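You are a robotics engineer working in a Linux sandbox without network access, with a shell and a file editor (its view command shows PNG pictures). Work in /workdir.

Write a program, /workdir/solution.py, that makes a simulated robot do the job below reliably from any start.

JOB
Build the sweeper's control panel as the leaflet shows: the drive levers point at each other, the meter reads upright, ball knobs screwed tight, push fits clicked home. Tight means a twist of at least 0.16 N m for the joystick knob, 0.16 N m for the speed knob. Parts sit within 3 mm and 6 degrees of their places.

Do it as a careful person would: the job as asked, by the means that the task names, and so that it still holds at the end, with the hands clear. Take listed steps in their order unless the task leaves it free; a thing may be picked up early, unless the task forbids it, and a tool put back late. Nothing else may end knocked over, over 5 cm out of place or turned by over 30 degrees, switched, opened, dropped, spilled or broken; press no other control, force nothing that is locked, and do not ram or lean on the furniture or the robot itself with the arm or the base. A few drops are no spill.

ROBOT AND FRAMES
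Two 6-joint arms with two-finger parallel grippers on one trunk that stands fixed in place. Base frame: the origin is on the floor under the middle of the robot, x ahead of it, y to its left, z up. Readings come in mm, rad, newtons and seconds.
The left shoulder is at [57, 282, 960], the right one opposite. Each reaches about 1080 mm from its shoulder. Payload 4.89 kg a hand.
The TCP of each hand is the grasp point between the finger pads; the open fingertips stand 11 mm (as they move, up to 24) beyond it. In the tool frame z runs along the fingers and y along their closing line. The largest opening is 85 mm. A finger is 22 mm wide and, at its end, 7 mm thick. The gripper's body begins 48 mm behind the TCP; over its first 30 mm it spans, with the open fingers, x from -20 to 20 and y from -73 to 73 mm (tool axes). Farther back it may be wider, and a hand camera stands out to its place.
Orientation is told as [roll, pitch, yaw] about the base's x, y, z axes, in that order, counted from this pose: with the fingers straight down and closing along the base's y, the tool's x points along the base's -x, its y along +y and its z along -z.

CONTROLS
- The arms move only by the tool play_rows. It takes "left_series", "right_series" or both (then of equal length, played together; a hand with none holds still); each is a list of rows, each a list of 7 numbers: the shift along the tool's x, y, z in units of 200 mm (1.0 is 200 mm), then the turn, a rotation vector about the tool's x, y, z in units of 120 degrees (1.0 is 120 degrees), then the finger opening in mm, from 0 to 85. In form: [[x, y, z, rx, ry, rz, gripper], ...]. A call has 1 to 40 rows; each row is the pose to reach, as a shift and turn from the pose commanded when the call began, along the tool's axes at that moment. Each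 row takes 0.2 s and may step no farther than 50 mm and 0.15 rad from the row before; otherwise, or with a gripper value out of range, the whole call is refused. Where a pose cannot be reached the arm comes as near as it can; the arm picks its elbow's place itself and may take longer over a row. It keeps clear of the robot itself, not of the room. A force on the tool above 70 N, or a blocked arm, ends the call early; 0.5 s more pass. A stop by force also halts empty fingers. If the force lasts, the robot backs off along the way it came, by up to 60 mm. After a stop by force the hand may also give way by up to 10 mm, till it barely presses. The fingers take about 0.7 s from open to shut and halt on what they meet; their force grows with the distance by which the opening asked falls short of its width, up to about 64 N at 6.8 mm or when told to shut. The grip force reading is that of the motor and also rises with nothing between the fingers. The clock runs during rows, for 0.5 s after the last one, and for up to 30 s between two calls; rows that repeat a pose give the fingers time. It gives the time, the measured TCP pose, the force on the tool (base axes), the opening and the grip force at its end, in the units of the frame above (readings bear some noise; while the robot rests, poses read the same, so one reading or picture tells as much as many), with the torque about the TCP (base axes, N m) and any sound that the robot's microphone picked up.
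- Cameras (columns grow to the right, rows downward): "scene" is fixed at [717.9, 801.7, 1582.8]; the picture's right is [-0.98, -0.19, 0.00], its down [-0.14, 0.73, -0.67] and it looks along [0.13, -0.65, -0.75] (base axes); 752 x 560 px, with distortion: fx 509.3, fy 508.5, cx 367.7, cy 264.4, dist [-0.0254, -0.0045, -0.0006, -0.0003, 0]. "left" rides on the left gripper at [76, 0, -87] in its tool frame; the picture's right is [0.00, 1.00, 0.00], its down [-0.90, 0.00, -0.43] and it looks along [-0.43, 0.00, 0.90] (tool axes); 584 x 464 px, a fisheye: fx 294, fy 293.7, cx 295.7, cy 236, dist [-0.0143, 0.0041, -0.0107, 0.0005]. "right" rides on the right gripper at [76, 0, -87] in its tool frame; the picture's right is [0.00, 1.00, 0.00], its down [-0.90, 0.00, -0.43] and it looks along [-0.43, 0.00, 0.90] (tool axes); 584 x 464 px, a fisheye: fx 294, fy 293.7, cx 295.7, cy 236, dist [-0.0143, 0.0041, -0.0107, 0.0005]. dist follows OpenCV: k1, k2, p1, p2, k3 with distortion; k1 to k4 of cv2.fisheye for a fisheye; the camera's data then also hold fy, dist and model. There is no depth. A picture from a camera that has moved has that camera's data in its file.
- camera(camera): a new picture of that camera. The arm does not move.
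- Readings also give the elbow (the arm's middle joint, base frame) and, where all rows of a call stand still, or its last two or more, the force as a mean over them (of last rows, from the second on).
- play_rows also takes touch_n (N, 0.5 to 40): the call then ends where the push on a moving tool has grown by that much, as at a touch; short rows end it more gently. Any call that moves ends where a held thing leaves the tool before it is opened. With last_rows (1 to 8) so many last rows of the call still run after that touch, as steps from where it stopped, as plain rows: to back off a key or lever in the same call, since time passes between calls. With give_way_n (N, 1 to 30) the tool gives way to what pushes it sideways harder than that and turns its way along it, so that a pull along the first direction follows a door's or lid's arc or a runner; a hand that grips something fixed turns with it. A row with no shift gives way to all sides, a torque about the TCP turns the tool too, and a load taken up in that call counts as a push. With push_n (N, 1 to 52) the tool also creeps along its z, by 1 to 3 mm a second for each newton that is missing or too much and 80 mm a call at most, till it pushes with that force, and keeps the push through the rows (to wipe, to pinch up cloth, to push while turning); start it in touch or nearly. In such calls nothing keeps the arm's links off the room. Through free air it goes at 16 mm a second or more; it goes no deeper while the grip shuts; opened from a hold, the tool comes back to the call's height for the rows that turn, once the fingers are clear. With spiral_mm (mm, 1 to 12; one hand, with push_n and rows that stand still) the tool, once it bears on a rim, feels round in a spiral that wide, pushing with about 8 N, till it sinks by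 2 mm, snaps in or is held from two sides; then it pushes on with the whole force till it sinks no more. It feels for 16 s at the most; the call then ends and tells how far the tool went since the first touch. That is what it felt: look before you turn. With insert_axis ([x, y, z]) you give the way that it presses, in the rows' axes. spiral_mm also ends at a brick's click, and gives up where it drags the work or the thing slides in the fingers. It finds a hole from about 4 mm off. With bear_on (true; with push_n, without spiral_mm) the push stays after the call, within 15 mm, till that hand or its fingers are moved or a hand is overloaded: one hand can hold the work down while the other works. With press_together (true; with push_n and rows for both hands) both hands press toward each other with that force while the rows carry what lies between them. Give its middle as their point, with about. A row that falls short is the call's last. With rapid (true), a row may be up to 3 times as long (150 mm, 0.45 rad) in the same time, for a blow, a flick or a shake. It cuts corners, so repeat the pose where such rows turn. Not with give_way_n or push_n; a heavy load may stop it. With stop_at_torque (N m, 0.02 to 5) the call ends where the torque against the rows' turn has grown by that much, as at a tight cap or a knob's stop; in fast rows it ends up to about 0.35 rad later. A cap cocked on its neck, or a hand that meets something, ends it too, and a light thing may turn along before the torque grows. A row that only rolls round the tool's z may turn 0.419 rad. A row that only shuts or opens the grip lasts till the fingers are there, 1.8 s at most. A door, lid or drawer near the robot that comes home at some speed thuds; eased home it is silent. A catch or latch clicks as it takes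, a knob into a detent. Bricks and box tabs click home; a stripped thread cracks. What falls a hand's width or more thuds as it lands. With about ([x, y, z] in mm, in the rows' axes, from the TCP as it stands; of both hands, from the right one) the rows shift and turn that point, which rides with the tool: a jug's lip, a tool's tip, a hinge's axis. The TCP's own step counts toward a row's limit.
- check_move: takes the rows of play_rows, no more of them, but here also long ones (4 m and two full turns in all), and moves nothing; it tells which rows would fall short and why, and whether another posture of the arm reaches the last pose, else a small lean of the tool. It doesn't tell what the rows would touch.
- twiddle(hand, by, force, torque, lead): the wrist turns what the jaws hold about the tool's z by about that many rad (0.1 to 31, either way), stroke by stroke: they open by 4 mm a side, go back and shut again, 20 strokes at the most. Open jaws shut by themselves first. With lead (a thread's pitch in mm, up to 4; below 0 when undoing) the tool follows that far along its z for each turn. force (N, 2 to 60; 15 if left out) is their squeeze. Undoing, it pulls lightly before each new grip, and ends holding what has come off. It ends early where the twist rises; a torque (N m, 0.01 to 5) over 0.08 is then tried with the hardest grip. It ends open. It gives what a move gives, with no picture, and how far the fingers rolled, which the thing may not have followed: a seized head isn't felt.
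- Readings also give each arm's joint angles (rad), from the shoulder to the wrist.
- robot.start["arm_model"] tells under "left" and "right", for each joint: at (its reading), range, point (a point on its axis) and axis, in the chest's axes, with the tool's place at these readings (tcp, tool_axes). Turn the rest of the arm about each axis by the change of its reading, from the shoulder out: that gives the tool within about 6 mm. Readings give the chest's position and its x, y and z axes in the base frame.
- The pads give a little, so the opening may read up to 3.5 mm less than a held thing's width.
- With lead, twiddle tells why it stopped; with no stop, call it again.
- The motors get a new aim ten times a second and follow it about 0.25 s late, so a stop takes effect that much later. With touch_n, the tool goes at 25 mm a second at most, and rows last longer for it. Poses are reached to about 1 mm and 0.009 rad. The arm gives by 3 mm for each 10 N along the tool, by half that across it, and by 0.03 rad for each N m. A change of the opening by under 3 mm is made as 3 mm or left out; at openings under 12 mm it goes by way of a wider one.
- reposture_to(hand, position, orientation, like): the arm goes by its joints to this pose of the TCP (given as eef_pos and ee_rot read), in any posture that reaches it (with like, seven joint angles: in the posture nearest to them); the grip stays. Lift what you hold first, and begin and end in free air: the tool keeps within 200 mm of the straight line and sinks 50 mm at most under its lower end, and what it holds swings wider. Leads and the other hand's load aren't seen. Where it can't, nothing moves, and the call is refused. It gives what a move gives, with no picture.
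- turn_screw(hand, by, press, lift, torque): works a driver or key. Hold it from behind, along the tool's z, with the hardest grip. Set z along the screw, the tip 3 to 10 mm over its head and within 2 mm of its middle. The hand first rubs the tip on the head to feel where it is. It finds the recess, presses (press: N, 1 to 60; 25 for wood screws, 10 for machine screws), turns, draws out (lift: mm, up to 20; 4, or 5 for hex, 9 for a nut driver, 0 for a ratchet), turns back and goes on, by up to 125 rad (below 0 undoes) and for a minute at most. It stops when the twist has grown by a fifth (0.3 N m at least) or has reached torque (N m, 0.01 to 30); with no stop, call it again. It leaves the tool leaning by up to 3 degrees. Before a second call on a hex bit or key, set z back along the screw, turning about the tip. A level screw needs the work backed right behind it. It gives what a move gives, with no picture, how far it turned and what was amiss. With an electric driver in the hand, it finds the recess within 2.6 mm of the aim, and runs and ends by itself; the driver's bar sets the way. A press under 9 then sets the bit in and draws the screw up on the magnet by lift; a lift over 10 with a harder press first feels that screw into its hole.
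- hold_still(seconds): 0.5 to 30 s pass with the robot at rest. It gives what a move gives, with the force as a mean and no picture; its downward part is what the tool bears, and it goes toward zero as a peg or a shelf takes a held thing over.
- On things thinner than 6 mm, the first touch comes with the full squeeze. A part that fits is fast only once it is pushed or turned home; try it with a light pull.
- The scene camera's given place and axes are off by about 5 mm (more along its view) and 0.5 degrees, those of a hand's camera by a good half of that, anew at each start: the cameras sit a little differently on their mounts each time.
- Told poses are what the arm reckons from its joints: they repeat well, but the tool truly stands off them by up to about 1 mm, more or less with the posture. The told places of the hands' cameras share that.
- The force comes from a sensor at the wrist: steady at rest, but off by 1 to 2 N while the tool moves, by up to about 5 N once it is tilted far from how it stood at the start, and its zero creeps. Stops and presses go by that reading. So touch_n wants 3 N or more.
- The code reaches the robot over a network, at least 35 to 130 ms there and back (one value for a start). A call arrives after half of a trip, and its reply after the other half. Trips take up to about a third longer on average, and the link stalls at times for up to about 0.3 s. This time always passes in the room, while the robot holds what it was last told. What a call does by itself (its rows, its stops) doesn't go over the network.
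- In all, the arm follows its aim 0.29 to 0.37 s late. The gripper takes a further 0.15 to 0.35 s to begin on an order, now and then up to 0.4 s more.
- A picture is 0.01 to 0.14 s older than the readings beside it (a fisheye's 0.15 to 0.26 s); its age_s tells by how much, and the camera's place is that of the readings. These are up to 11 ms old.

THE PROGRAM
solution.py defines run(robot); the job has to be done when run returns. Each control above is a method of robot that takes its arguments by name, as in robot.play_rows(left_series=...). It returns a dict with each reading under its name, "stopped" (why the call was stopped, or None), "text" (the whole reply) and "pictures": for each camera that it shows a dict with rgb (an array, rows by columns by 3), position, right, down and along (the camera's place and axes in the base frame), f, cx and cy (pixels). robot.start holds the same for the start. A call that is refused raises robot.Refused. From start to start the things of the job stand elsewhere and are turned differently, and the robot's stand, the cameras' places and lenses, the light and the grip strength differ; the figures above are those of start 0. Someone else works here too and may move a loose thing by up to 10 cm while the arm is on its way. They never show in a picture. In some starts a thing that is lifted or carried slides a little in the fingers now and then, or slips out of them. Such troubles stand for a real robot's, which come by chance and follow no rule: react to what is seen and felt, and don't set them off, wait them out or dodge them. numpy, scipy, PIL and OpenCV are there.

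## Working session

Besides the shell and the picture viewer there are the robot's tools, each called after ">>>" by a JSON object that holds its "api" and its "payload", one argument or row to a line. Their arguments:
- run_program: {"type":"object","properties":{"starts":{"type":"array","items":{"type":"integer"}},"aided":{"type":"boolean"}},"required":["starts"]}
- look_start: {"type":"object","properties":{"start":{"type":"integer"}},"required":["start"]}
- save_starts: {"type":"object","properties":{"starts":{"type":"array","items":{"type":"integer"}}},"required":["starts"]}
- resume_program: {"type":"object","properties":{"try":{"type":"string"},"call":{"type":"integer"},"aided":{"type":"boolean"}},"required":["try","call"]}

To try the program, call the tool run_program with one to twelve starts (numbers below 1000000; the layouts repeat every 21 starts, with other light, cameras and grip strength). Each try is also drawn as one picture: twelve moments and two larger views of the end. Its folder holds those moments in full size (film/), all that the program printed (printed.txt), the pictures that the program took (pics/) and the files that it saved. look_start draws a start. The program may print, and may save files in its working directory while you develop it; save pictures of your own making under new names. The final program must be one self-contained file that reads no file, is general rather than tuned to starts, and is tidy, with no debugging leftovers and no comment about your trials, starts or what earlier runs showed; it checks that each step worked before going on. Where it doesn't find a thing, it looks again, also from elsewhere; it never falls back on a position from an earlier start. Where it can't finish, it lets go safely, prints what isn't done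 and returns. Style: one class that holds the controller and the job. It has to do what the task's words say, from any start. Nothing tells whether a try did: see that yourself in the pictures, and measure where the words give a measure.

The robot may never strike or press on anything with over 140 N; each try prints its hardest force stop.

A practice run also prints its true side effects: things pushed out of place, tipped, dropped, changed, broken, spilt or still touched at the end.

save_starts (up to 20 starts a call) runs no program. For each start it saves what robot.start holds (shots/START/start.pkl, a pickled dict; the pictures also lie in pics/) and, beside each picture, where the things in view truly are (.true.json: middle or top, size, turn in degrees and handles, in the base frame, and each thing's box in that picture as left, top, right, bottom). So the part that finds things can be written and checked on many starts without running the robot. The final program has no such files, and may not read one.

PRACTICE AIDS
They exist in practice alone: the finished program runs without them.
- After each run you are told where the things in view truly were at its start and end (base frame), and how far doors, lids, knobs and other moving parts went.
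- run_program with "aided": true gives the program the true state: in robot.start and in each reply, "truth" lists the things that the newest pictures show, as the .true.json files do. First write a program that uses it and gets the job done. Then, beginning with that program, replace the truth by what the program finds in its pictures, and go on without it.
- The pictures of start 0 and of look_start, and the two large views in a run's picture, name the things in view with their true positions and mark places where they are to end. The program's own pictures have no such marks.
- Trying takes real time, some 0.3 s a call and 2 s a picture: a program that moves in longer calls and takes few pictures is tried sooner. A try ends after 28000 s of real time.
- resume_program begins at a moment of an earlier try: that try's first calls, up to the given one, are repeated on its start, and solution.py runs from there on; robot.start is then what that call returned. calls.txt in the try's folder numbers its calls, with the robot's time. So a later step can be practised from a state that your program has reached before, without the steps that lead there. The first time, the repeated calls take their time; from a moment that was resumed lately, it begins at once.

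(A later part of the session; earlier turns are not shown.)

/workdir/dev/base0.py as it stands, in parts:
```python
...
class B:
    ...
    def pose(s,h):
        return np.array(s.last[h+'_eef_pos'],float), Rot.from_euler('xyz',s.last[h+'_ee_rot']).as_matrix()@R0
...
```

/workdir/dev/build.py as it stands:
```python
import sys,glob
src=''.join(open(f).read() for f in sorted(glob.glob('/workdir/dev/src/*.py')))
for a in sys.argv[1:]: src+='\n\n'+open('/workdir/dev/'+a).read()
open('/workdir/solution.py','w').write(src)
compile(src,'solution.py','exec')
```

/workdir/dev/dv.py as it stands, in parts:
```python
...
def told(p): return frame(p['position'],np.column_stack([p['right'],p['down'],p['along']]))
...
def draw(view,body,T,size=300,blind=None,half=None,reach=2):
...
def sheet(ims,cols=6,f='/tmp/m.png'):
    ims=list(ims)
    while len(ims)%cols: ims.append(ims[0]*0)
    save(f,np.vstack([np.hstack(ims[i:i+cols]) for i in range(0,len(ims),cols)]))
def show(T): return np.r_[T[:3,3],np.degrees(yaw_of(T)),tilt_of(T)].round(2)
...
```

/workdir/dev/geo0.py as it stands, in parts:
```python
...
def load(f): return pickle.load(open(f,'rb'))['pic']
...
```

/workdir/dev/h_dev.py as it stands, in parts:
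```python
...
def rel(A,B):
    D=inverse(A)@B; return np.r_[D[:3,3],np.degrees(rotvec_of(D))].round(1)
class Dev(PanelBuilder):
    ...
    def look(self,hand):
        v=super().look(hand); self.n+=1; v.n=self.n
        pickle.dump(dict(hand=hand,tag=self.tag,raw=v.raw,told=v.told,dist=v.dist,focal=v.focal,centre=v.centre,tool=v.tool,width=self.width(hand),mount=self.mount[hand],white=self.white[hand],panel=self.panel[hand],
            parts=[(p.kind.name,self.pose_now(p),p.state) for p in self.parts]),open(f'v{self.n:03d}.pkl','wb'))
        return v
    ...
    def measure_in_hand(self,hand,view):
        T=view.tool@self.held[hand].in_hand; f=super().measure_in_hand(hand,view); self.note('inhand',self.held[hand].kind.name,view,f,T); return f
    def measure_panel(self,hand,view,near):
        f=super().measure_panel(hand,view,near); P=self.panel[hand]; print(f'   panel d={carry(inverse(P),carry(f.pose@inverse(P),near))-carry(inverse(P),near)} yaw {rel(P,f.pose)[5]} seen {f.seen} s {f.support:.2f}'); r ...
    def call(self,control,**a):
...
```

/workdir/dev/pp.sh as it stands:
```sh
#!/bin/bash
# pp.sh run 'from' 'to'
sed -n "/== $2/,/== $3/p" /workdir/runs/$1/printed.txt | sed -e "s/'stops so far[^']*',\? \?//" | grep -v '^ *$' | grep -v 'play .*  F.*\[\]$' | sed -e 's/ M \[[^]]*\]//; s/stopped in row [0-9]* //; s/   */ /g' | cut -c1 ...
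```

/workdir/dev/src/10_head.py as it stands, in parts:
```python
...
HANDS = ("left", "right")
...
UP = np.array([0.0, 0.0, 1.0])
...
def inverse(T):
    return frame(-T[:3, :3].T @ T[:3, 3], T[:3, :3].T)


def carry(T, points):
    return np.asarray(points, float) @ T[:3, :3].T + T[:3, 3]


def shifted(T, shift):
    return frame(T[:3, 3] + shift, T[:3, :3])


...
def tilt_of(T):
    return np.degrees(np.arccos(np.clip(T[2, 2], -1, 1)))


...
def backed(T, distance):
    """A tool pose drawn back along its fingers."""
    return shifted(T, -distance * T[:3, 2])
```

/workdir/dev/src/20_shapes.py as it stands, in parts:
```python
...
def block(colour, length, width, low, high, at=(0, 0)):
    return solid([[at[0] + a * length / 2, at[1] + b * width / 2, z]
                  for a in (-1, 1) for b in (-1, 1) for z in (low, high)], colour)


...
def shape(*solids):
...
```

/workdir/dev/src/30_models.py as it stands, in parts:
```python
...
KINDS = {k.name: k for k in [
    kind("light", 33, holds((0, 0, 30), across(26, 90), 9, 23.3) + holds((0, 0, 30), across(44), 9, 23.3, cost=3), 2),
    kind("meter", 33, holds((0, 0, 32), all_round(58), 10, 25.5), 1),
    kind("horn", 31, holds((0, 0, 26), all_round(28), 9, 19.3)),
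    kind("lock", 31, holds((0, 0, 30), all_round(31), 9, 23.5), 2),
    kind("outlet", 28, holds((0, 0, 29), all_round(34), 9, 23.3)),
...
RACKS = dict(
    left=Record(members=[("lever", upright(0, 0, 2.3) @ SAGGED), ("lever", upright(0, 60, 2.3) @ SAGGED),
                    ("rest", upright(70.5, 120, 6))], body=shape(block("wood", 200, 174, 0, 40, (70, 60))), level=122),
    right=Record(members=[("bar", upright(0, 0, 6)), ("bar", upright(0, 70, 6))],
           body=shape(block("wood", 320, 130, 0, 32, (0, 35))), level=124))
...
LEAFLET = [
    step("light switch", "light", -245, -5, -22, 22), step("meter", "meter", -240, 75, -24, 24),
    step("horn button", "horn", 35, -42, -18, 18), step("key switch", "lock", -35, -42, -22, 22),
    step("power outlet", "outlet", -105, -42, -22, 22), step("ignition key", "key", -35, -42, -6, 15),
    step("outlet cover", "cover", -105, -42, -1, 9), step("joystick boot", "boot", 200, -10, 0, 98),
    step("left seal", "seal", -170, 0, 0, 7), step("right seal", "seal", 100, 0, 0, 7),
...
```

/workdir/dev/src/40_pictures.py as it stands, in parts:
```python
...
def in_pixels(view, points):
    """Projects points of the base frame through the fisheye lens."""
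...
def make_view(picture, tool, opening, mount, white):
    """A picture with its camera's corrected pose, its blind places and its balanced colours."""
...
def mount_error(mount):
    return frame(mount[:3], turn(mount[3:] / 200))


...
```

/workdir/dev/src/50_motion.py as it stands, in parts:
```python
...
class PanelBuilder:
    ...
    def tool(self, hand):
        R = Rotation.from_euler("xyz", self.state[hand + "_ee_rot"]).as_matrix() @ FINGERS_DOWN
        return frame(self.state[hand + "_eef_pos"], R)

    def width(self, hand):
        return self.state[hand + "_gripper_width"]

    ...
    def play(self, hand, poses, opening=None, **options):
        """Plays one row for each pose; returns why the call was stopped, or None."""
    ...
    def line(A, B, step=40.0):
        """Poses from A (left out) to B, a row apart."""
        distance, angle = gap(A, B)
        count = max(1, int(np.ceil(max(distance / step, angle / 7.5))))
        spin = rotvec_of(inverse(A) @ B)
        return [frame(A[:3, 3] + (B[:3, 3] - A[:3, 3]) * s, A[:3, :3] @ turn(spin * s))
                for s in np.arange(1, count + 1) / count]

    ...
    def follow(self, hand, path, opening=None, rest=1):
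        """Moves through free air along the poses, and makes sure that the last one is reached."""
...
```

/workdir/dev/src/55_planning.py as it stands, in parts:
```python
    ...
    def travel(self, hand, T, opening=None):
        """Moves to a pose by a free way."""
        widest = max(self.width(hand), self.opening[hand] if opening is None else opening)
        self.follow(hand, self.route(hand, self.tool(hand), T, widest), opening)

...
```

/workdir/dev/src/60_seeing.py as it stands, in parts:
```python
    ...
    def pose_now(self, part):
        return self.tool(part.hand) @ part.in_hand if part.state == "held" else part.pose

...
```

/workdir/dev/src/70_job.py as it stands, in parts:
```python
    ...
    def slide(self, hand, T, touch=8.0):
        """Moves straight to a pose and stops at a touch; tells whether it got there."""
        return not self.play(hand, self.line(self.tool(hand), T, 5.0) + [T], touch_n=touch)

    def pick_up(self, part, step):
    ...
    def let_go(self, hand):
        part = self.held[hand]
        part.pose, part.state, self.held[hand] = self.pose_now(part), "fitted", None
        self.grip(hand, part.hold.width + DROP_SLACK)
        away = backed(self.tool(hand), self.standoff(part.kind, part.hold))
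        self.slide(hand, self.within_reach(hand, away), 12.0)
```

View /workdir/start0/pics/000_scene.png

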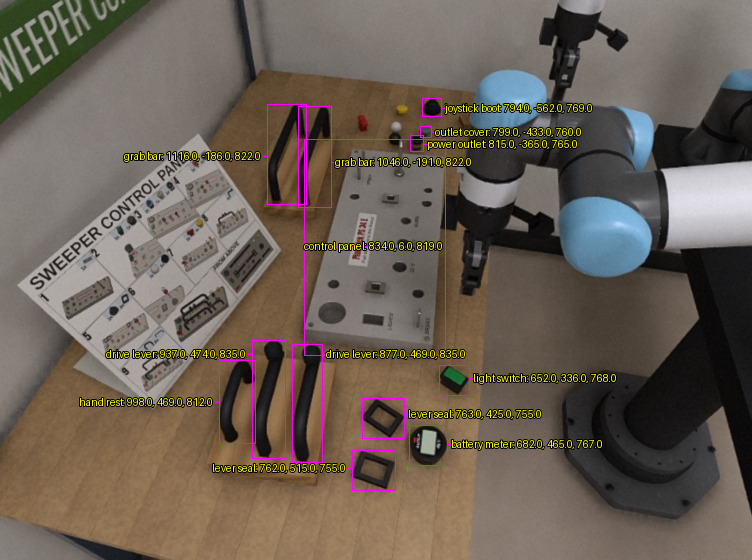

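View /workdir/runs/010_start34/film.png

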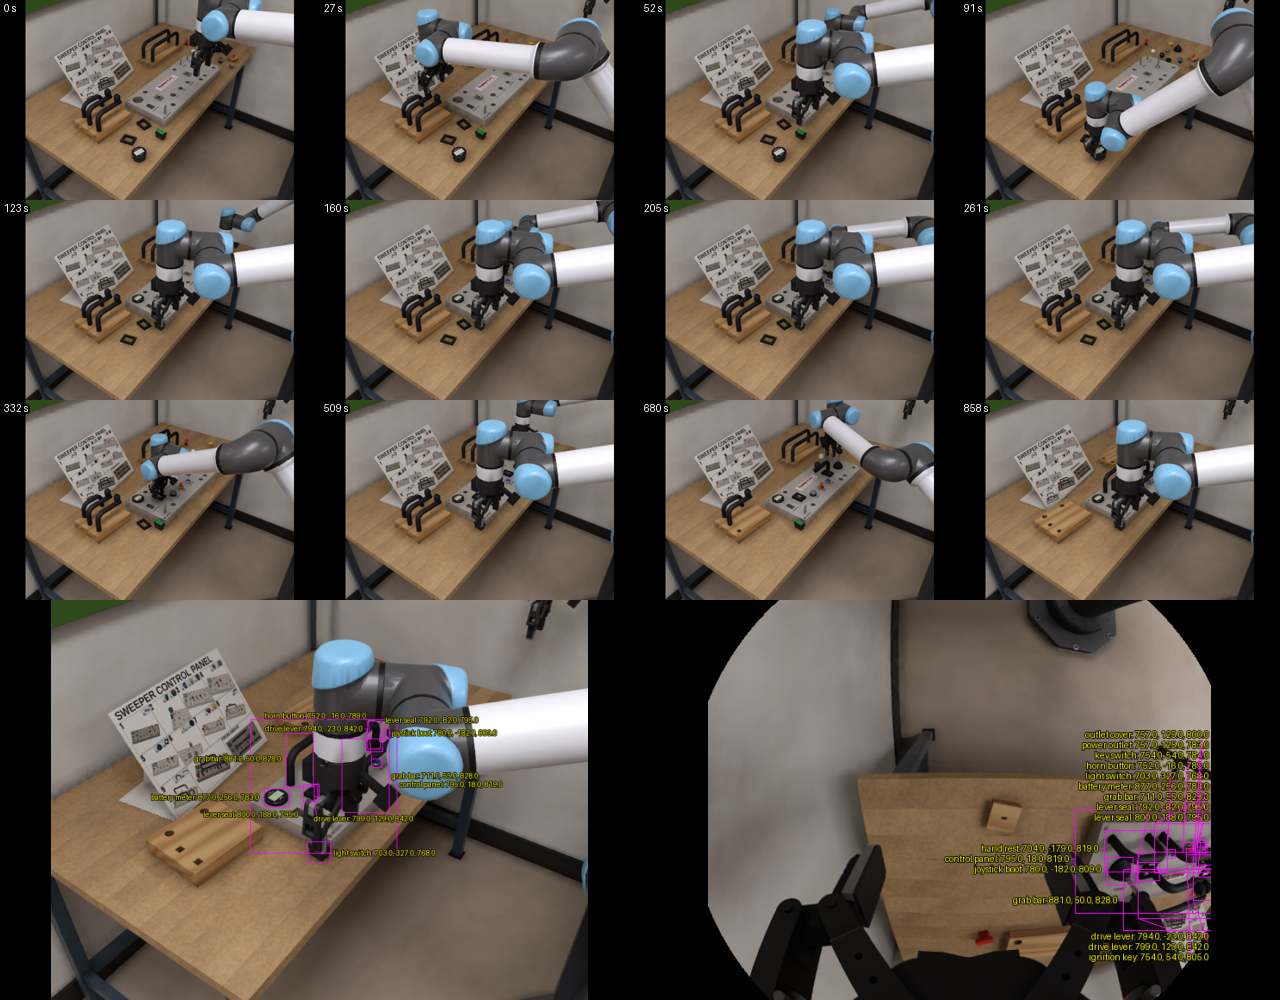

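```bash
cd /workdir; dev/pp.sh 010_start34 'meter' 'left seal'; dev/pp.sh 010_start34 'speed knob' 'left drive'
```

```text
== meter 79
 measure v17 d=[-0.5 1. 0. 0. 0. -0.4] seen 179 s 0.79 a 0.92
 picked tilt 0 w 58.4 58
 inhand v18 d=[ 0.6 -0.8 -0.4 -1.1 -0.3 -0.1] seen 205 s 0.78 a 0.68
 panel d=[-0. 0.2 0. ] yaw 0.0 seen 263 s 0.89
 [98] play touch=5 [-0.2 0.7 1.4 0. 0.1 -0.1] F [-0.8 -0.5 1. ] w 58.4 g 33.8 ['(left): touch']
 [107] play push_=45 spira=4 [ 0.4 0.9 -0.2 0.1 0.2 0.3] F [-3.5 -1.8 2.6] w 58.4 g 33.7 ['the left went: [0.2, 0.0, -1.3]', 'heard: snap', '(left): sank']
 after v19 d=[ 0.2 0.6 0.2 -0.7 0. 0.6] seen 159 s 0.83 a 0.00
== horn button 111
 measure v20 d=[ 0.6 -0.3 0. 0. 0. 0. ] seen 42 s 0.73 a 1.00
 picked tilt 0 w 28.3 28
 inhand v21 d=[-0.7 0.6 -0.1 0.6 0. 0. ] seen 65 s 0.79 a 0.89
 panel d=[-0.4 -0.4 0. ] yaw 0.1 seen 334 s 0.94
 [132] play touch=5 [ 0.4 0.1 1.4 -0. 0. 0.1] F [-0.2 -0.4 1.3] w 28.3 g 32.2 ['(right): touch']
 [140] play push_=45 spira=4 [ 0.5 -0.4 -0.1 -1.1 -0.1 0.6] F [-1.9 -2.4 2.7] w 28.3 g 32.4 ['the right went: [0.3, 0.0, -1.2]', 'heard: snap', '(right): sank']
 after v22 d=[ 0.2 -0.5 0.3 -1.1 -0.2 0.6] seen 43 s 0.92 a 0.00
== key switch 145
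 measure v23 d=[ 1.3 0.3 0. 0. 0. -0.6] seen 72 s 0.72 a 0.94
 picked tilt 0 w 31.5 31
 inhand v24 d=[-0.2 0.8 0.1 -0.3 -0. 0.1] seen 57 s 0.43 a 0.97
 panel d=[-0. -0.7 0. ] yaw 0.0 seen 383 s 0.91
 [163] play touch=5 [ 0.6 0.4 9.5 -0.1 -0.1 -0.1] F [ 0.5 -1.6 -0.6] w 31.5 g 32.2 ['(right): touch']
 [173] play push_=45 spira=4 [ 0.6 0.5 -1.6 -1.6 0.8 0.6] F [-2.5 -2.4 0.7] w 31.5 g 32.5 ['the right went: [1.1, -0.8, -2.7]', 'heard: snap', '(right): the force on the tool passed its limit at 70 N (the readings are from after t
 after v25 d=[-0.3 0.3 -1. -1.4 0.4 0.5] seen 73 s 0.33 a 0.00
== power outlet 177
 measure v26 d=[ 0.1 -0.3 0. 0. 0. 0. ] seen 110 s 0.71 a 0.94
 picked tilt 0 w 34.9 34
 inhand v27 d=[-0.9 0.8 0.4 0.6 0.2 0. ] seen 122 s 0.76 a 1.00
 panel d=[ 0.2 -1.2 0. ] yaw 0.1 seen 310 s 0.94
 [195] play [ 0.2 0. 28.3 -0. -0.4 -0.1] F [ 0.1 -0.4 0.3] w 34.9 g 35.0 []
 [197] play touch=5 [-0.2 0.1 1.8 -0.1 0.2 -0.1] F [ 0.4 -0.5 0.8] w 34.9 g 35.1 ['(right): touch']
 [205] play push_=45 spira=4 [-0.3 0.8 -1.5 -0.4 0.3 0.6] F [-1.7 -0.5 2.9] w 34.9 g 35.1 ['the right went: [0.8, 0.4, -3.2]', '(right): sank']
 [208] play F [ 0. -0.6 0.2] w 43.7 g 0.0 ['heard: snap', ]
 after v28 d=[-0.4 0.4 1.2 0.1 0.2 0.6] seen 82 s 0.79 a 0.00
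== ignition key 210
 measure v29 d=[1.1 0.8 0. 0.3 0.1 0.9] seen 42 s 0.59 a 0.99
 picked tilt 1 w 8.0 6.5
 inhand v30 d=[-0.4 0. 0. -0. 0.1 -0. ] seen 6 s 0.71 a 0.91
 panel d=[ 0. -0.8 0. ] yaw -0.1 seen 281 s 0.96
 [231] play [ 0.2 -0.3 21.3 0.1 -0.1 0.1] F [ 0. -0.4 0.5] w 8.0 g 38.8 []
 [232] play touch=5 [-0.4 -0.4 12.8 0.1 -0.1 0.1] F [-0.2 -0.3 -0.2] w 8.0 g 38.8 ['(right): touch']
 [237] play push_=45 spira=4 [-0.8 -0.1 0.2 -0.4 0.7 0.2] F [-3. -1.8 4.7] w 8.0 g 39.3 ['the right went: [0.2, -0.2, -5.1]', 'heard: snap', '(right): sank']
 after v31 d=[-0.8 -0.4 0.1 -0.3 0.8 0.3] seen 47 s 0.63 a 0.00
== outlet cover 241
 measure v32 d=[-0.1 0.2 0. 0. 0. 0. ] seen 62 s 0.86 a 0.99
 picked tilt 0 w 29.6 30
 inhand v33 d=[-0.2 0.5 0.1 0.1 -0. -0. ] seen 43 s 0.52 a 0.50
 panel d=[ 0.1 -1.1 0. ] yaw 0.1 seen 289 s 0.97
 [261] play [ 0.3 0.3 14.7 0. -0. 0.1] F [ 0.4 -0.1 0.5] w 30.9 g 38.8 []
 [263] play touch=5 [ 0.3 0.1 2.3 -0.1 -0. 0.1] F [ 0.1 -0.3 1.4] w 30.9 g 38.8 ['(right): touch']
 [270] play push_=45 spira=4 [ 0.6 0.3 1.1 0.6 -0.3 0.9] F [-1.8 -1.8 4. ] w 30.9 g 39.3 ['the right went: [-0.5, -0.3, -1.1]', 'heard: snap', '(right): sank']
 after v34 d=[-0.1 -0. 2.3 0.6 -0.4 0.9] seen 63 s 0.84 a 0.00
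== joystick boot 274
 measure v35 d=[0.3 1.3 0. 0. 0. 0. ] seen 89 s 0.87 a 1.00
 picked tilt 0 w 18.5 21
 inhand v36 d=[-0.2 -0.5 0. -0.3 0.1 0. ] seen 82 s 0.23 a 0.99
 panel d=[0.2 0.4 0. ] yaw 0.0 seen 315 s 0.98
 [294] play [ 0. -0.2 103.6 -0.2 -0.4 0.4] F [ 0.2 -0.2 0.1] w 18.5 g 27.8 []
 [296] play touch=5 [ 0.3 -0.3 76.2 -0.3 -0.4 0.3] F [ 0.2 -0.7 -0.6] w 23.9 g 38.9 ['(right): touch']
 [306] play push_=45 spira=4 [ 1.7 1.5 2.1 -0.4 -0.5 -0.1] F [-1.3 0.1 12.7] w 23.1 g 39.2 ['the right went: [1.7, -0.1, -51.9]', ]
 after v37 d=[ 0.3 1.6 1.1 -0.3 -0.1 -0.1] seen 68 s 0.67 a 0.00
== left seal 310
== speed knob 385
 measure v44 d=[-0.1 0.4 0. 0. 0. 0. ] seen 56 s 0.97 a 0.98
 picked tilt 0 w 29.2 29
 inhand v45 d=[-0.3 0.1 0.1 0. 0. 0. ] seen 41 s 0.42 a 0.72
 panel d=[-0.5 0.1 0. ] yaw -0.0 seen 264 s 0.96
 [405] play [ 0.1 0.3 20.2 0.1 0. 0. ] F [-0.1 -0.2 0. ] w 29.2 g 38.1 []
 [407] play touch=5 [ 1. 0. 8.1 -0.3 -0.1 0. ] F [ 0. -0.6 1.6] w 29.2 g 38.3 ['(right): touch']
 [412] play push_=8 spira=3 [ 0.9 -0. 8.1 -0.4 -0.2 0. ] F [-0.7 -1.3 2.2] w 29.2 g 38.3 ['the right went: [0.1, 0.0, 0.0]', '(right): sank']
 [481] twid by=25 force=25 torqu=0.25 lead=1.25 [ 1.6 -1.1 6. -0.1 -0.9 -149.8] F [ 0.1 0. -0.2] w 42.8 g 0.0 ['fingers rolled: 18.326', 'strokes: 7']
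 after v48 d=[ 0.9 -1. 4.6 -0.2 -0.9 -149.8] seen 55 s 0.47 a 0.00
== joystick knob 486
 measure v49 d=[-0.2 0. 0. 0. 0. 0. ] seen 63 s 0.97 a 0.94
 picked tilt 0 w 34.9 33.5
 inhand v50 d=[-0.5 0.4 0.1 -0. -0. 0. ] seen 53 s 0.56 a 0.99
 panel d=[ 0.2 -0. 0. ] yaw -0.0 seen 280 s 0.98
 [502] play [ 0.4 -0.1 19.6 0.3 -0. -0.3] F [-0.1 -0.4 0.1] w 34.9 g 31.9 []
 [504] play touch=5 [ 0.5 0.3 8.7 0.3 -0. -0.3] F [ 0.3 -0.4 0.5] w 34.9 g 32.2 ['(right): touch']
 [509] play push_=8 spira=3 [ 0.4 0.1 8.7 -0.2 -0. 0.5] F [-1.5 -0.4 0.5] w 34.9 g 32.4 ['the right went: [0.2, 0.0, -0.1]', '(right): sank']
 [579] twid by=25 force=25 torqu=0.25 lead=1.25 [ 1.4 -0. 7. -0.5 0.7 -159.3] F [-0.7 -0.2 0. ] w 51.2 g 0.0 ['fingers rolled: 18.5', 'strokes: 7']
 after v53 d=[ 0.3 0.5 6.4 -0.5 0.7 -159.3] seen 63 s 0.84 a 0.00
== brake handle 583
 measure v54 d=[-0.5 0.8 0. 0. 0. 1.2] seen 79 s 0.77 a 0.95
 TROUBLE the fingers closed to 46 mm on it
== broom knob 599
 measure v55 d=[-0.1 0.7 0. 0. 0. 0. ] seen 64 s 0.93 a 1.00
 picked tilt 0 w 31.5 31
 inhand v56 d=[-0.4 1.3 0.1 0.2 0.1 -0. ] seen 49 s 0.85 a 0.99
 panel d=[-0.3 0.3 0. ] yaw -0.1 seen 170 s 0.97
 [612] play [ 0.2 -0.3 19.2 -0. -0.2 0.2] F [-0.6 -0.3 0.1] w 31.5 g 32.2 []
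 [614] play touch=5 [ 0.3 0.1 2.2 0. -0.1 0.2] F [ 0.1 -0.3 1.9] w 31.5 g 32.5 ['(right): touch']
 [622] play push_=45 spira=4 [ 0.2 0. 0.8 -0.5 0.4 -0.4] F [-4.5 -0.6 3.5] w 31.5 g 32.5 ['the right went: [0.3, -0.2, -1.3]', 'heard: snap', '(right): sank']
 after v57 d=[-0.3 -0.1 1.2 -0.4 0.3 -0.4] seen 65 s 0.95 a 0.00
== right drive lever 627
 measure v58 d=[ 1.1 -0.5 0. -0.1 -0.6 0.1] seen 215 s 0.91 a 1.00
 picked tilt 1 w 21.2 20
 inhand v59 d=[-3.3 -0. 0.6 0.1 0.2 0.1] seen 220 s 0.84 a 1.00
 panel d=[ 0.2 -0.7 0. ] yaw -0.1 seen 262 s 0.96
 [653] play [ 0.8 -0.1 38.2 -0.1 -0.3 0. ] F [ 0.5 -0.3 -2.3] w 21.2 g 38.4 []
 [655] play touch=5 [-0.4 -0.5 26.5 -0.1 -0. 0. ] F [ 1.3 -2. -2. ] w 21.2 g 38.5 ['(left): touch']
 [674] play push_=45 spira=4 [-0.1 -0.8 -6.3 -0.4 -1.9 1.2] F [ 6.4 12.2 5.8] w 21.2 g 38.8 ['the left went: [-0.2, -3.1, 0.0]', ]
 after v60 d=[ 1.7 0.4 -9.2 -0.2 -0.9 0.1] seen 205 s 0.81 a 0.00
== left drive lever 680
```

```bash
cd /workdir; ls runs/003_start0 runs/004_start0 runs/005_start0 runs/006_start0 | head -120 | tr '\n' ' '; ls /tmp/*.png | head -40 | tr '\n' ' '; ls pics
```

```text
runs/003_start0: 001_left.pkl 002_left.pkl 003_left.pkl 004_scene.pkl calls.txt film film.png pics printed.txt solution.py  runs/004_start0: 001_left.pkl 002_left.pkl 003_left.pkl 004_left.pkl 005_left.pkl 006_left.pkl 007_left.pkl 008_left.pkl 009_left.pkl calls.txt film film.png pics printed.txt solution.py  runs/005_start0: 001_left.pkl 002_left.pkl 003_left.pkl 004_left.pkl 005_left.pkl 006_left.pkl 007_left.pkl 008_left.pkl 009_left.pkl 010_left.pkl 011_left.pkl 012_left.pkl 013_left.pkl 014_left.pkl 015_left.pkl 016_right.pkl 017_right.pkl 018_right.pkl 019_right.pkl 020_right.pkl 021_right.pkl 022_right.pkl 023_right.pkl 024_right.pkl 025_right.pkl 026_right.pkl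 027_right.pkl 028_right.pkl 029_right.pkl 030_right.pkl calls.txt film film.png pics printed.txt solution.py  runs/006_start0: 001_left.pkl 002_left.pkl 003_left.pkl 004_left.pkl 005_left.pkl 006_left.pkl 007_left.pkl 008_left.pkl 009_left.pkl 010_left.pkl 011_left.pkl 012_right.pkl 013_right.pkl 014_right.pkl 015_right.pkl 016_right.pkl 017_right.pkl 018_right.pkl 019_right.pkl 020_right.pkl 021_right.pkl 022_left.pkl 023_left.pkl 024_left.pkl 025_left.pkl 026_left.pkl 027_left.pkl 028_left.pkl calls.txt film film.png pics printed.txt solution.py /tmp/leaf0.png /tmp/leaf1.png /tmp/leaf2.png /tmp/leaf3.png /tmp/leaf4.png /tmp/leaf5.png /tmp/leaf6.png /tmp/leaf7.png /tmp/leaf8.png /tmp/m.png /tmp/m2.png /tmp/m3.png 
```

```bash
cd /workdir; python -c "
from PIL import Image
for i in range(9): print(Image.open(f'/tmp/leaf{i}.png').size)"
```

```text
(1840, 1360)
(1840, 1360)
(1840, 1360)
(1840, 1360)
(1840, 1360)
(1840, 1360)
(1840, 1360)
(1840, 1360)
(1840, 1360)
```

View /tmp/leaf1.png

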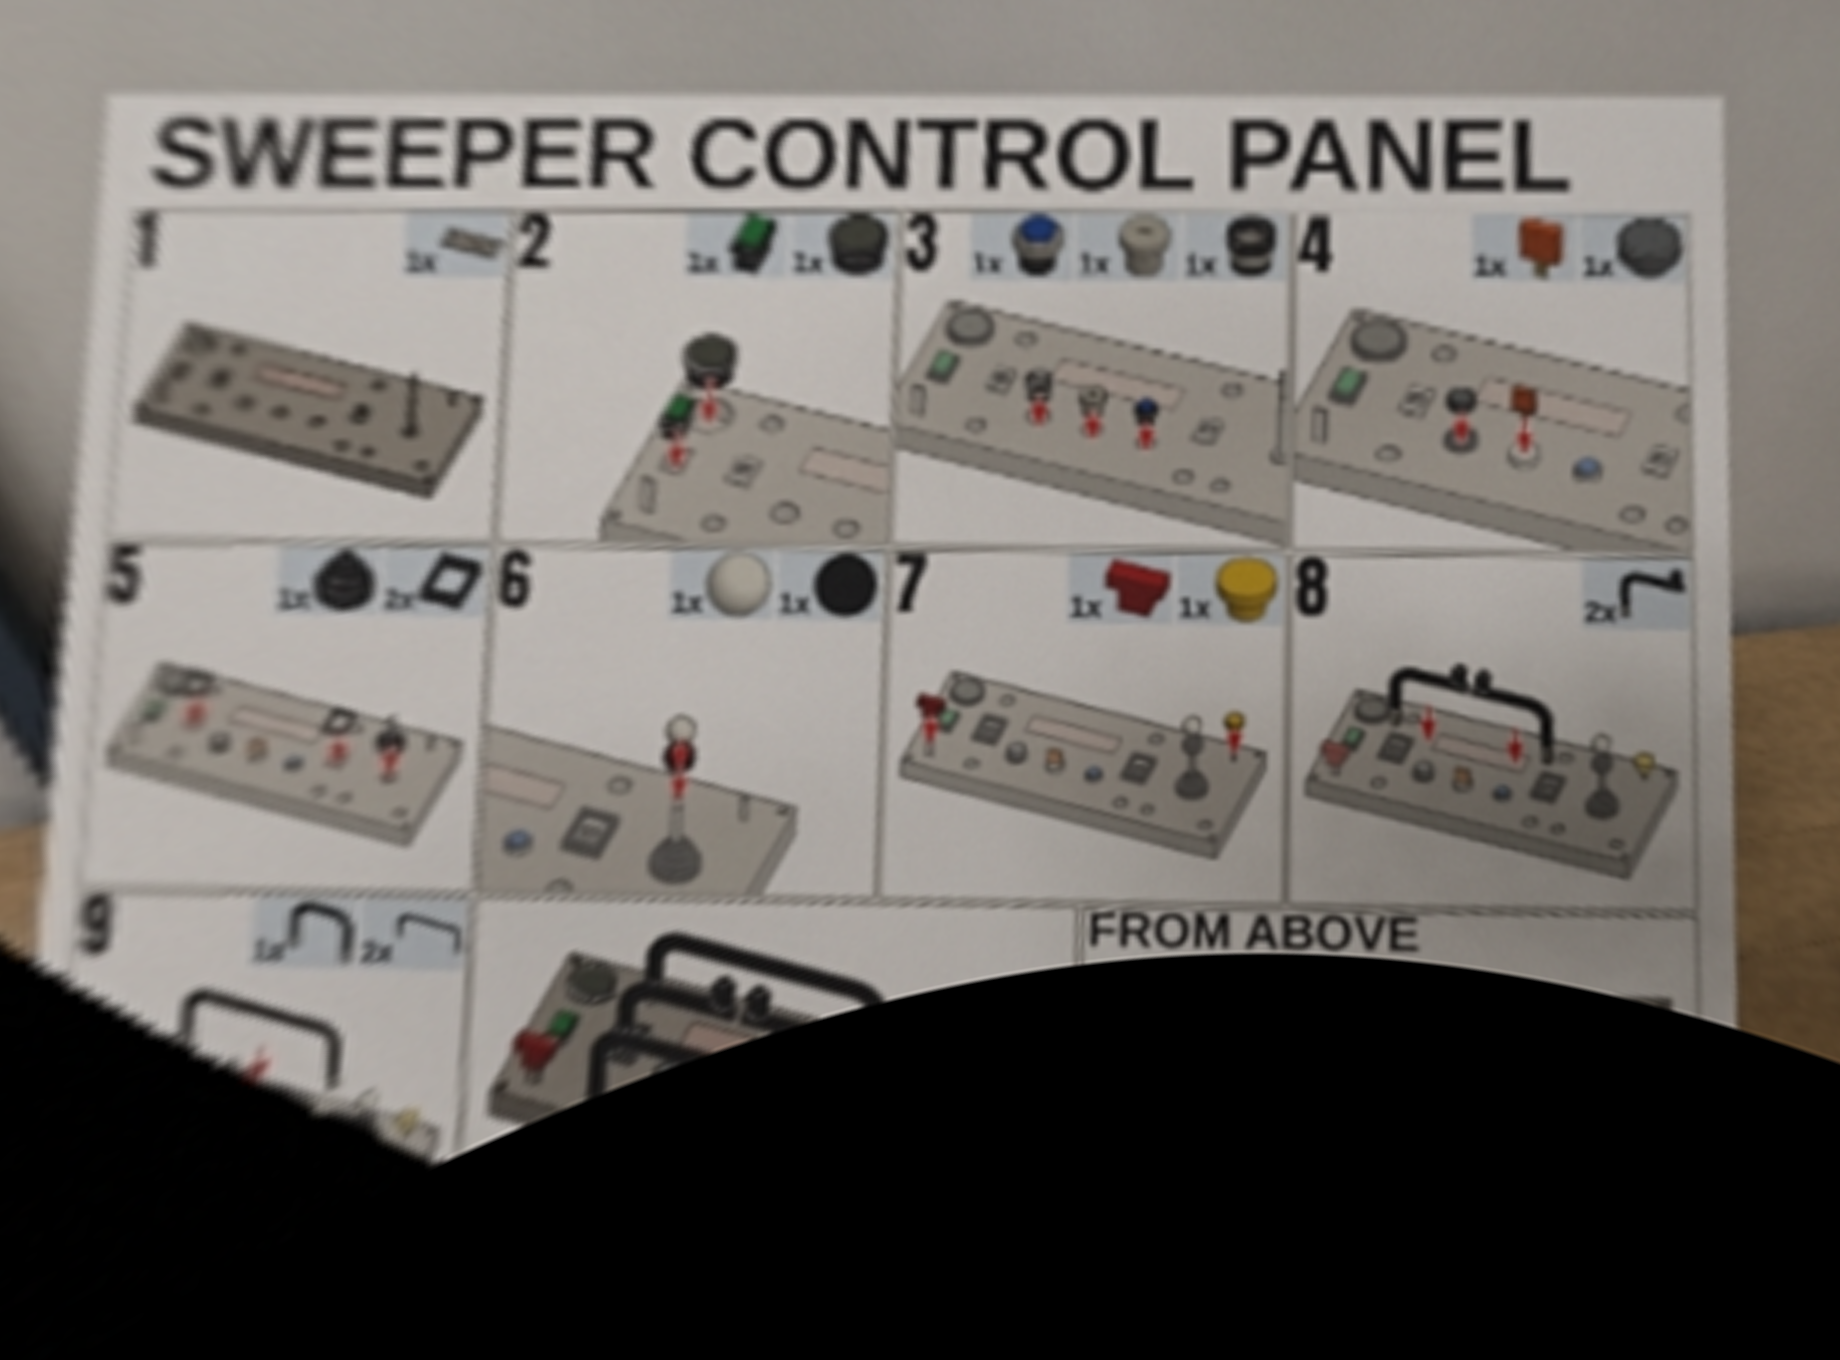

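```bash
cd /workdir; grep -n -B3 -A3 twiddle runs/010_start34/calls.txt | cut -c1-60; cat > dev/mkstate.py <<'EOF'
import sys,pickle,base64,glob
exec(open('/workdir/dev/dv.py').read())
run,n=sys.argv[1],int(sys.argv[2])
L=lambda k: pickle.load(open(f'/workdir/runs/{run}/v{k:03d}.pkl','rb'))
S=dict(mount={},white={},panel={})
for k in range(1,n+1):
    d=L(k); 
    if d['tag']!='':
        for key in S: 
            if key in d and key!='parts' and key!='fix': S[key][d['hand']]=d[key]
        if 'fix' not in S:
            P=d['parts']; lev=[T for nm,T,s in P if nm=='lever'][0]; bar=[T for nm,T,s in P if nm=='bar'][0]
            S['fix']=[('left',lev@inverse(RACKS['left'].members[0][1])),('right',bar@inverse(RACKS['right'].members[0][1]))]
S['parts']=L(n)['parts']; S['arm']=pickle.load(open('/workdir/shots/0/start.pkl','rb'))['arm_model']
open('/workdir/dev/h_state.py','w').write('STATE=%r\n'%base64.b64encode(pickle.dumps(S)).decode())
for nm,T,s in S['parts']: print(nm,s,show(T))
EOF
python dev/mkstate.py 010_start34 48
```

```text
182-182 406.8 s play_rows
183-183 412.1 s play_rows
184-184 412.2 s camera
185:185 481.2 s twiddle
186-186 481.3 s camera
187-187 483.1 s play_rows
188-188 485.7 s play_rows
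--
198-198 503.6 s play_rows
199-199 508.9 s play_rows
200-200 509.0 s camera
201:201 578.8 s twiddle
202-202 578.8 s camera
203-203 580.6 s play_rows
204-204 583.1 s play_rows
lever racked [880.55 522.52 752.3  -95.19   2.  ]
lever racked [940.31 517.1  752.3  -95.19   2.  ]
rest racked [993.69 441.46 756.   -95.19   0.  ]
bar racked [1039.62 -236.99  756.    -92.27    0.  ]
bar racked [1109.57 -239.76  756.    -92.27    0.  ]
seal fitted [798.75 187.28 790.69 -92.12   0.21]
seal fitted [791.83 -83.19 790.99 -92.25   0.42]
key fitted [754.08  56.65 784.13 -91.78   0.86]
meter fitted [876.89 255.42 766.18 -90.88   0.74]
joystick loose [ 846.07 -365.1   750.    -90.      0.  ]
lock fitted [754.86  56.25 767.05 -91.37   1.46]
horn fitted [752.23 -14.13 772.28 -61.29   1.13]
light loose [663.63 370.99 750.   -91.18   0.  ]
broom loose [ 866.4 -537.5  750.   -90.     0. ]
brake loose [1014.65 -461.19  750.    -70.9     0.  ]
cover fitted [756.45 125.8  791.32 -46.     0.67]
speed fitted [ 874.89 -149.66  833.97  133.23    0.7 ]
outlet fitted [756.52 126.26 769.19 -61.29   0.2 ]
boot fitted [ 781.26 -179.78  791.06  -61.98    0.3 ]
```

```bash
cd /workdir/dev; cat > h_res.py <<'EOF'
import base64
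def resumed(robot,cls=None):
    S=pickle.loads(base64.b64decode(STATE))
    robot.start.setdefault('arm_model',S['arm'])
    b=(cls or Dev)(robot); b.mount,b.white,b.panel=S['mount'],S['white'],S['panel']
    b.fixtures=[(RACKS[h].body,T) for h,T in S['fix']]
    b.parts=[Record(kind=KINDS[n],pose=T,state=s) for n,T,s in S['parts']]
    b.opening={h:min(85,b.width(h)) for h in HANDS}; b.n=100
    return b
STEP={s.name:s for s in LEAFLET}
def loc(b,h): return carry(inverse(b.panel[h]),b.tool(h)[:3,3])
def approach(b,st):
    b.tag=st.name; b.goal=None; b.loud=False; print('==',st.name,round(b.state['time']))
    part=sorted([q for q in b.parts if q.kind is st.kind and q.state in('loose','racked')],key=lambda q:q.pose[0,3])[0]
    plan=b.pick_up(part,st); h=plan.hand; print('   picked tilt',round(180-tilt_of(b.tool(h))),'w',b.width(h),plan.hold.width)
    b.travel(h,shifted(plan.goal,UP*(st.depth+12))@inverse(part.in_hand))
    v=b.look(h); f=b.measure_in_hand(h,v)
    if f.support>0.4: part.in_hand=inverse(v.tool)@f.pose
    P=b.measure_panel(h,v,plan.goal[:3,3]).pose
    goal=b.goal=P@inverse(b.panel[h])@plan.goal
    at=lambda z: shifted(goal,UP*z)@inverse(part.in_hand)
    b.follow(h,[at(st.depth+6)]); b.loud=True
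    b.slide(h,at(-8),5.0)
    return h,part,at
def dip(b,h,depth,hold=3):
    T=b.tool(h); down=b.line(T,shifted(T,-UP*depth),2.0)
    b.play(h,down+down[-1:]*hold+down[::-3][1:]+[T,T])
EOF
cat > h_exp2.py <<'EOF'
def run(robot):
    b=resumed(robot); h='right'; b.loud=True
    print(loc(b,h))
    for i in range(6):
        r=b.call('twiddle',hand=h,by=31,force=25,torque=0.25,lead=1.25); print(loc(b,h)); b.look(h)
        if r['stopped']: break
    print(r['text'])
    b.loud=False; b.follow(h,[backed(b.tool(h),45)]); b.look(h)
    h,part,at=approach(b,STEP['joystick knob'])
    for i in range(7):
        r=b.call('twiddle',hand=h,by=31,force=40,torque=0.25,lead=2.0); print(loc(b,h))
        if r['stopped']: break
    b.let_go(h); b.look(h)
    for hold in KINDS['brake'].holds: hold.width+=1.5
    h,part,at=approach(b,STEP['brake handle'])
    for d in (4,7,10,14): dip(b,h,d)
    b.let_go(h); b.look(h)
    h,part,at=approach(b,STEP['right drive lever'])
    if rel(b.goal,b.pose_now(part))[2]>10: b.play(h,[b.tool(h)]*3,push_n=8,spiral_mm=4)
    b.play(h,[b.tool(h)]*8,push_n=52)
    b.slide(h,shifted(b.tool(h),UP*6),4.0)
    b.slide(h,at(-12),5.0)
    b.let_go(h); b.look(h)
EOF
python build.py h_dev.py h_state.py h_res.py h_exp2.py
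```

```text
(no output)
```

>>> {"api": "resume_program", "payload": {
  "try": "010_start34",
  "call": 185
}}

```text
start 34: the program ran to its end; ended at 868 s after 60 calls; force stops 1, the hardest at 70 N; side effects: none; picture: runs/011_start34/film.png
truly, at the start (base frame, mm): control panel middle [796.0, 18.0, 819.0], turned -92.0 degrees; drive lever middle [876.0, 463.0, 835.0], turned -95.0 degrees; lever seal middle [768.0, 467.0, 755.0], turned -77.0 degrees; drive lever middle [936.0, 457.0, 835.0], turned -95.0 degrees; lever seal middle [771.0, 352.0, 755.0], turned -106.0 degrees; joystick boot middle [800.0, -509.0, 769.0], turned -86.0 degrees; grab bar middle [1110.0, -240.0, 822.0], turned -92.0 degrees; grab bar middle [1040.0, -238.0, 822.0], turned -92.0 degrees; hand rest middle [994.0, 442.0, 812.0], turned -95.0 degrees; battery meter middle [672.0, 514.0, 767.0], turned -108.0 degrees; light switch middle [664.0, 372.0, 768.0], turned -91.0 degrees; horn button middle [719.0, -371.0, 766.0], turned -80.0 degrees; key switch middle [635.0, -348.0, 766.0], turned -84.0 degrees; ignition key middle [667.0, -448.0, 775.0], turned -103.0 degrees; power outlet middle [775.0, -317.0, 765.0], turned -123.0 degrees; outlet cover middle [846.0, -446.0, 760.0], turned -106.0 degrees
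truly, at the end (base frame, mm): control panel middle [795.0, 18.0, 819.0], turned -92.0 degrees; drive lever middle [794.0, -23.0, 842.0], turned 88.0 degrees; lever seal middle [800.0, 188.0, 795.0], turned -92.0 degrees; drive lever middle [936.0, 457.0, 835.0], turned -95.0 degrees; lever seal middle [792.0, -82.0, 795.0], turned -92.0 degrees; joystick boot middle [780.0, -182.0, 809.0], turned -59.0 degrees; grab bar middle [1110.0, -240.0, 822.0], turned -92.0 degrees; grab bar middle [1040.0, -238.0, 822.0], turned -92.0 degrees; hand rest middle [994.0, 442.0, 812.0], turned -95.0 degrees; battery meter middle [877.0, 256.0, 783.0], turned -91.0 degrees; light switch middle [703.0, 327.0, 768.0], turned -98.0 degrees; horn button middle [752.0, -16.0, 789.0], turned -51.0 degrees; key switch middle [754.0, 54.0, 784.0], turned -84.0 degrees; ignition key middle [754.0, 54.0, 805.0], turned -92.0 degrees; power outlet middle [757.0, 125.0, 783.0], turned -94.0 degrees; outlet cover middle [757.0, 125.0, 800.0], turned -62.0 degrees
0.5  0.6] M [ 0.5 -0.1  0. ] w 51.2 g 0.0 ['fingers rolled: 18.5', 'strokes: 7']
[201.  -10.1 119.8]
   [743] twid by=31 force=40 torqu=0.25 lead=2 [   1.3    0.7    5.3   -0.1   -0.2 -159. ] F [-0.2 -0.1 -0.4] M [ 0.  -0.5  0.1] w 51.2 g 0.1 ['fingers rolled: 15.708', 'strokes: 6']
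[201.2  -9.8 118.4]
   [781] twid by=31 force=40 torqu=0.25 lead=2 [ 0.8 -0.6  5.3 -0.4 -0.5 -6.7] F [-0.6 -0.5 -0.4] M [ 0.7 -1.   0. ] w 51.7 g 0.1 ['fingers rolled: 3.246', 'strokes: 4', 'stopped: the twist at the wrist rose to the torque asked for']
[201.2 -10.  118.4]
   [783] play   F [-0.2 -0.3 -0.2] M [ 0.3 -0.5  0.1] w 42.4 g 0.1 []
   [786] play touch=12  F [-0.2 -0.3 -0.6] M [ 0.3 -0.4 -0.1] w 42.4 g 0.1 []
== brake handle 786
   measure v107 d=[-0.3  0.9  0.   0.   0.   0.4] seen 79 s 0.78 a 0.94
   picked tilt 15 w 46.0 45.0
   inhand v108 d=[-0.7 -0.1  0.4 -0.7  0.1 -0.4] seen 80 s 0.52 a 0.99
   panel d=[ 0.4 -0.5  0. ] yaw -0.2 seen 176 s 0.77
   [810] play touch=5 [ 0.5 -0.4 15.4  0.2 -0.   0.2] F [-1.5  0.3 -1.4] M [-0.5 -2.7  0. ] w 46.0 g 32.7 ['stopped in row 4 (right): touch']
   [812] play  [ 0.8 -0.3 15.6 -0.3 -0.2  0.3] F [-3.9 -1.3  0.5] M [-0.2 -1.7  0.5] w 46.0 g 33.0 []
   [814] play  [ 0.8 -0.2 15.6 -0.2 -0.3  0.3] F [-4.  -1.5  0.2] M [-0.3 -1.6  0.5] w 46.0 g 31.6 []
   [817] play  [ 0.8 -0.2 15.6 -0.2 -0.3  0.3] F [-3.9 -1.3  0.4] M [-0.6 -1.5  0.5] w 46.0 g 32.2 []
   [821] play  [ 0.7 -0.2 15.3 -0.2 -0.1  0.2] F [-1.5  0.1 -0.6] M [-0.1 -2.2  0.3] w 46.0 g 32.9 []
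   [823] play   F [-1.6  0.1 -0.8] M [-0.4 -2.5  0.3] w 54.0 g 0.0 []
   [825] play touch=12  F [-1.6 -0.1 -1.2] M [ 0.1 -2.8  0.2] w 54.0 g 0.2 []
== right drive lever 825
   measure v110 d=[ 1.1 -0.2  0.   0.1 -0.6  0.1] seen 213 s 0.91 a 1.00
   picked tilt 1 w 21.2 20
   inhand v111 d=[-3.   0.1  0.8 -0.  -0.1 -0. ] seen 220 s 0.84 a 1.00
   panel d=[ 0.4 -0.6  0. ] yaw -0.1 seen 262 s 0.95
   [857] play touch=5 [-1.  -0.8 -6.2 -0.1 -0.1 -0. ] F [-0.4 -0.4  2.2] M [-0.2  0.4 -0.3] w 21.2 g 35.5 []
   [859] play push_=52 [ -2.5  -1.7 -14.4  -0.6   0.3  -0. ] F [-3.6 -0.5 41.7] M [ 1.2  4.  -0.3] w 21.2 g 36.4 []
   [861] play touch=4 [ -2.6  -1.8 -15.3  -0.6   0.3  -0. ] F [-4.3 -1.8 31.6] M [ 0.   2.3 -0.1] w 21.2 g 36.6 []
   [862] play touch=5 [ -2.1  -1.  -15.2  -0.2   0.4  -0.1] F [ 0.  -4.9 25.8] M [-1.8  0.1 -0.4] w 21.2 g 35.9 []
   [864] play   F [ 0.6 -0.6  0.3] M [0.9 1.  0. ] w 29.6 g 0.1 []
   [868] play touch=12  F [ 0.5 -0.8 -1. ] M [ 1.2  0.7 -0.3] w 29.6 g 0.1 []
```

```bash
cd /workdir; head -42 runs/011_start34/printed.txt | cut -c1-220; ls runs/011_start34 | tr '\n' ' '
```

```text
[165.6  84.9  73.1]
   [547] twid by=31 force=25 torqu=0.25 lead=1.25  F [-0.2 -0.2 -0.1] M [ 0.1 -0.3  0.1] w 43.7 g 0.0 ['fingers rolled: 15.882', 'strokes: 6']
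[166.3  84.8  70.7]
   [584] twid by=31 force=25 torqu=0.25 lead=1.25  F [-0.4 -0.5 -0.4] M [ 0.7 -0.7 -0.1] w 42.8 g 0.0 ['fingers rolled: 3.159', 'strokes: 4', 'stopped: the twist at the wrist rose to the torque asked for']
[166.2  84.8  70.4]
time: 584.2
left_eef_pos: [539.6, 520.0, 1050.8]
left_ee_rot: [-0.002, -0.004, 0.002]
left_ft_force: [0.6, -0.6, -0.3]
left_mean force: [0.39, -0.48, -0.31]
left_ft_torque: [0.09, 0.08, 0.0]
left_gripper_width: 85.3
left_grip_force: 0.0
left_joint angles: [-0.483, -0.024, 0.0, 1.834, 1.812, 1.567, -0.482]
left_elbow: [53.9, 409.0, 1385.1]
right_eef_pos: [875.2, -149.5, 860.4]
right_ee_rot: [0.019, 0.005, 0.306]
right_ft_force: [-0.4, -0.5, -0.4]
right_mean force: [-0.06, -0.49, -0.17]
right_ft_torque: [0.07, -0.07, -0.01]
right_gripper_width: 42.8
right_grip_force: 0.0
right_joint angles: [0.159, 1.031, 0.0, 0.73, 1.754, 1.552, -0.147]
right_elbow: [418.8, -356.1, 1178.0]
chest position: [-0.1, -0.0, 960.0]
chest axes: [[1.0, 0.0, 0.0], [0.0, 1.0, 0.0], [0.0, 0.0, 1.0]]
stops so far: 1, the hardest at 70 N
fingers rolled: 3.159
strokes: 4
stopped: the twist at the wrist rose to the torque asked for
== joystick knob 586
   measure v104 d=[-0.1  0.1  0.   0.   0.   0. ] seen 63 s 0.96 a 0.94
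   picked tilt 0 w 34.9 33.5
   inhand v105 d=[-0.5 -0.3 -0.   0.   0.   0. ] seen 53 s 0.52 a 1.00
   panel d=[ 0.2 -0.3  0. ] yaw -0.0 seen 286 s 0.98
   [601] play touch=5 [ 0.6  0.1  8.9  0.3 -0.2  0.2] F [-0.5 -0.7  1.7] M [ 0.4 -0.6 -0.1] w 34.9 g 32.5 ['stopped in row 5 (right): touch']
   [673] twid by=31 force=40 torqu=0.25 lead=2 [   1.1    0.4    6.7   -0.1   -0.2 -159.4] F [-0.1 -0.5  0.6] M [ 0.5 -0.1  0. ] w 51.2 g 0.0 ['fingers rolled: 18.5', 'strokes: 7']
[201.  -10.1 119.8]
   [743] twid by=31 force=40 torqu=0.25 lead=2 [   1.3    0.7    5.3   -0.1   -0.2 -159. ] F [-0.2 -0.1 -0.4] M [ 0.  -0.5  0.1] w 51.2 g 0.1 ['fingers rolled: 15.708', 'strokes: 6']
[201.2  -9.8 118.4]
   [781] twid by=31 force=40 torqu=0.25 lead=2 [ 0.8 -0.6  5.3 -0.4 -0.5 -6.7] F [-0.6 -0.5 -0.4] M [ 0.7 -1.   0. ] w 51.7 g 0.1 ['fingers rolled: 3.246', 'strokes: 4', 'stopped: the twist at the wrist rose to the torqu
[201.2 -10.  118.4]
calls.txt film film.png fits.pkl pics printed.txt solution.py v101.pkl v102.pkl v103.pkl v104.pkl v105.pkl v106.pkl v107.pkl v108.pkl v109.pkl v110.pkl v111.pkl v112.pkl 
```

```bash
cd /workdir/dev; cat >> dv.py <<'EOF'

def VV(run,n):
    d=pickle.load(open(f'/workdir/runs/{run}/v{n:03d}.pkl','rb')); T=d['told']
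    v=make_view(dict(position=T[:3,3],right=T[:3,0],down=T[:3,1],along=T[:3,2],dist=d['dist'],rgb=d['raw'],f=d['focal'][0],fy=d['focal'][1],cx=d['centre'][0],cy=d['centre'][1]),d['tool'],d['width'],d['mount'],d['white'])
    v.d=d; v.panel=d['panel']; v.parts=d['parts']; v.hand=d['hand']; v.tag=d['tag']; return v
def crop(v,p,half=60,size=360,gain=.6):
    c=in_pixels(v,p); k=size/(2*half); M=np.array([[-k,0,k*c[0]+size/2],[0,-k,k*c[1]+size/2]])
    return cv2.warpAffine((255*np.clip(v.rgb*gain,0,1)**.6).astype(np.uint8),M,(size,size),flags=cv2.INTER_CUBIC)
EOF
cat > t15.py <<'EOF'
exec(open('/workdir/dev/dv.py').read())
ims=[]
BL=shape(block("steel", 14, 3.5, 0, 45, (-245, -90)))
for run,n in [('011_start34',108),('011_start34',109),('011_start34',111),('010_start34',2),('010_start34',3),('010_start34',4)]:
    v=VV(run,n); P=v.panel if n>100 else VV('010_start34',18).panel
    if n<100:
        d=VV('010_start34',18).d; v.pose=v.told@mount_error(d['mount'])
    ims.append(draw(v,BL,P,400,half=70))
sheet(ims,3)
EOF
python t15.py
```

```text
(no output)
```

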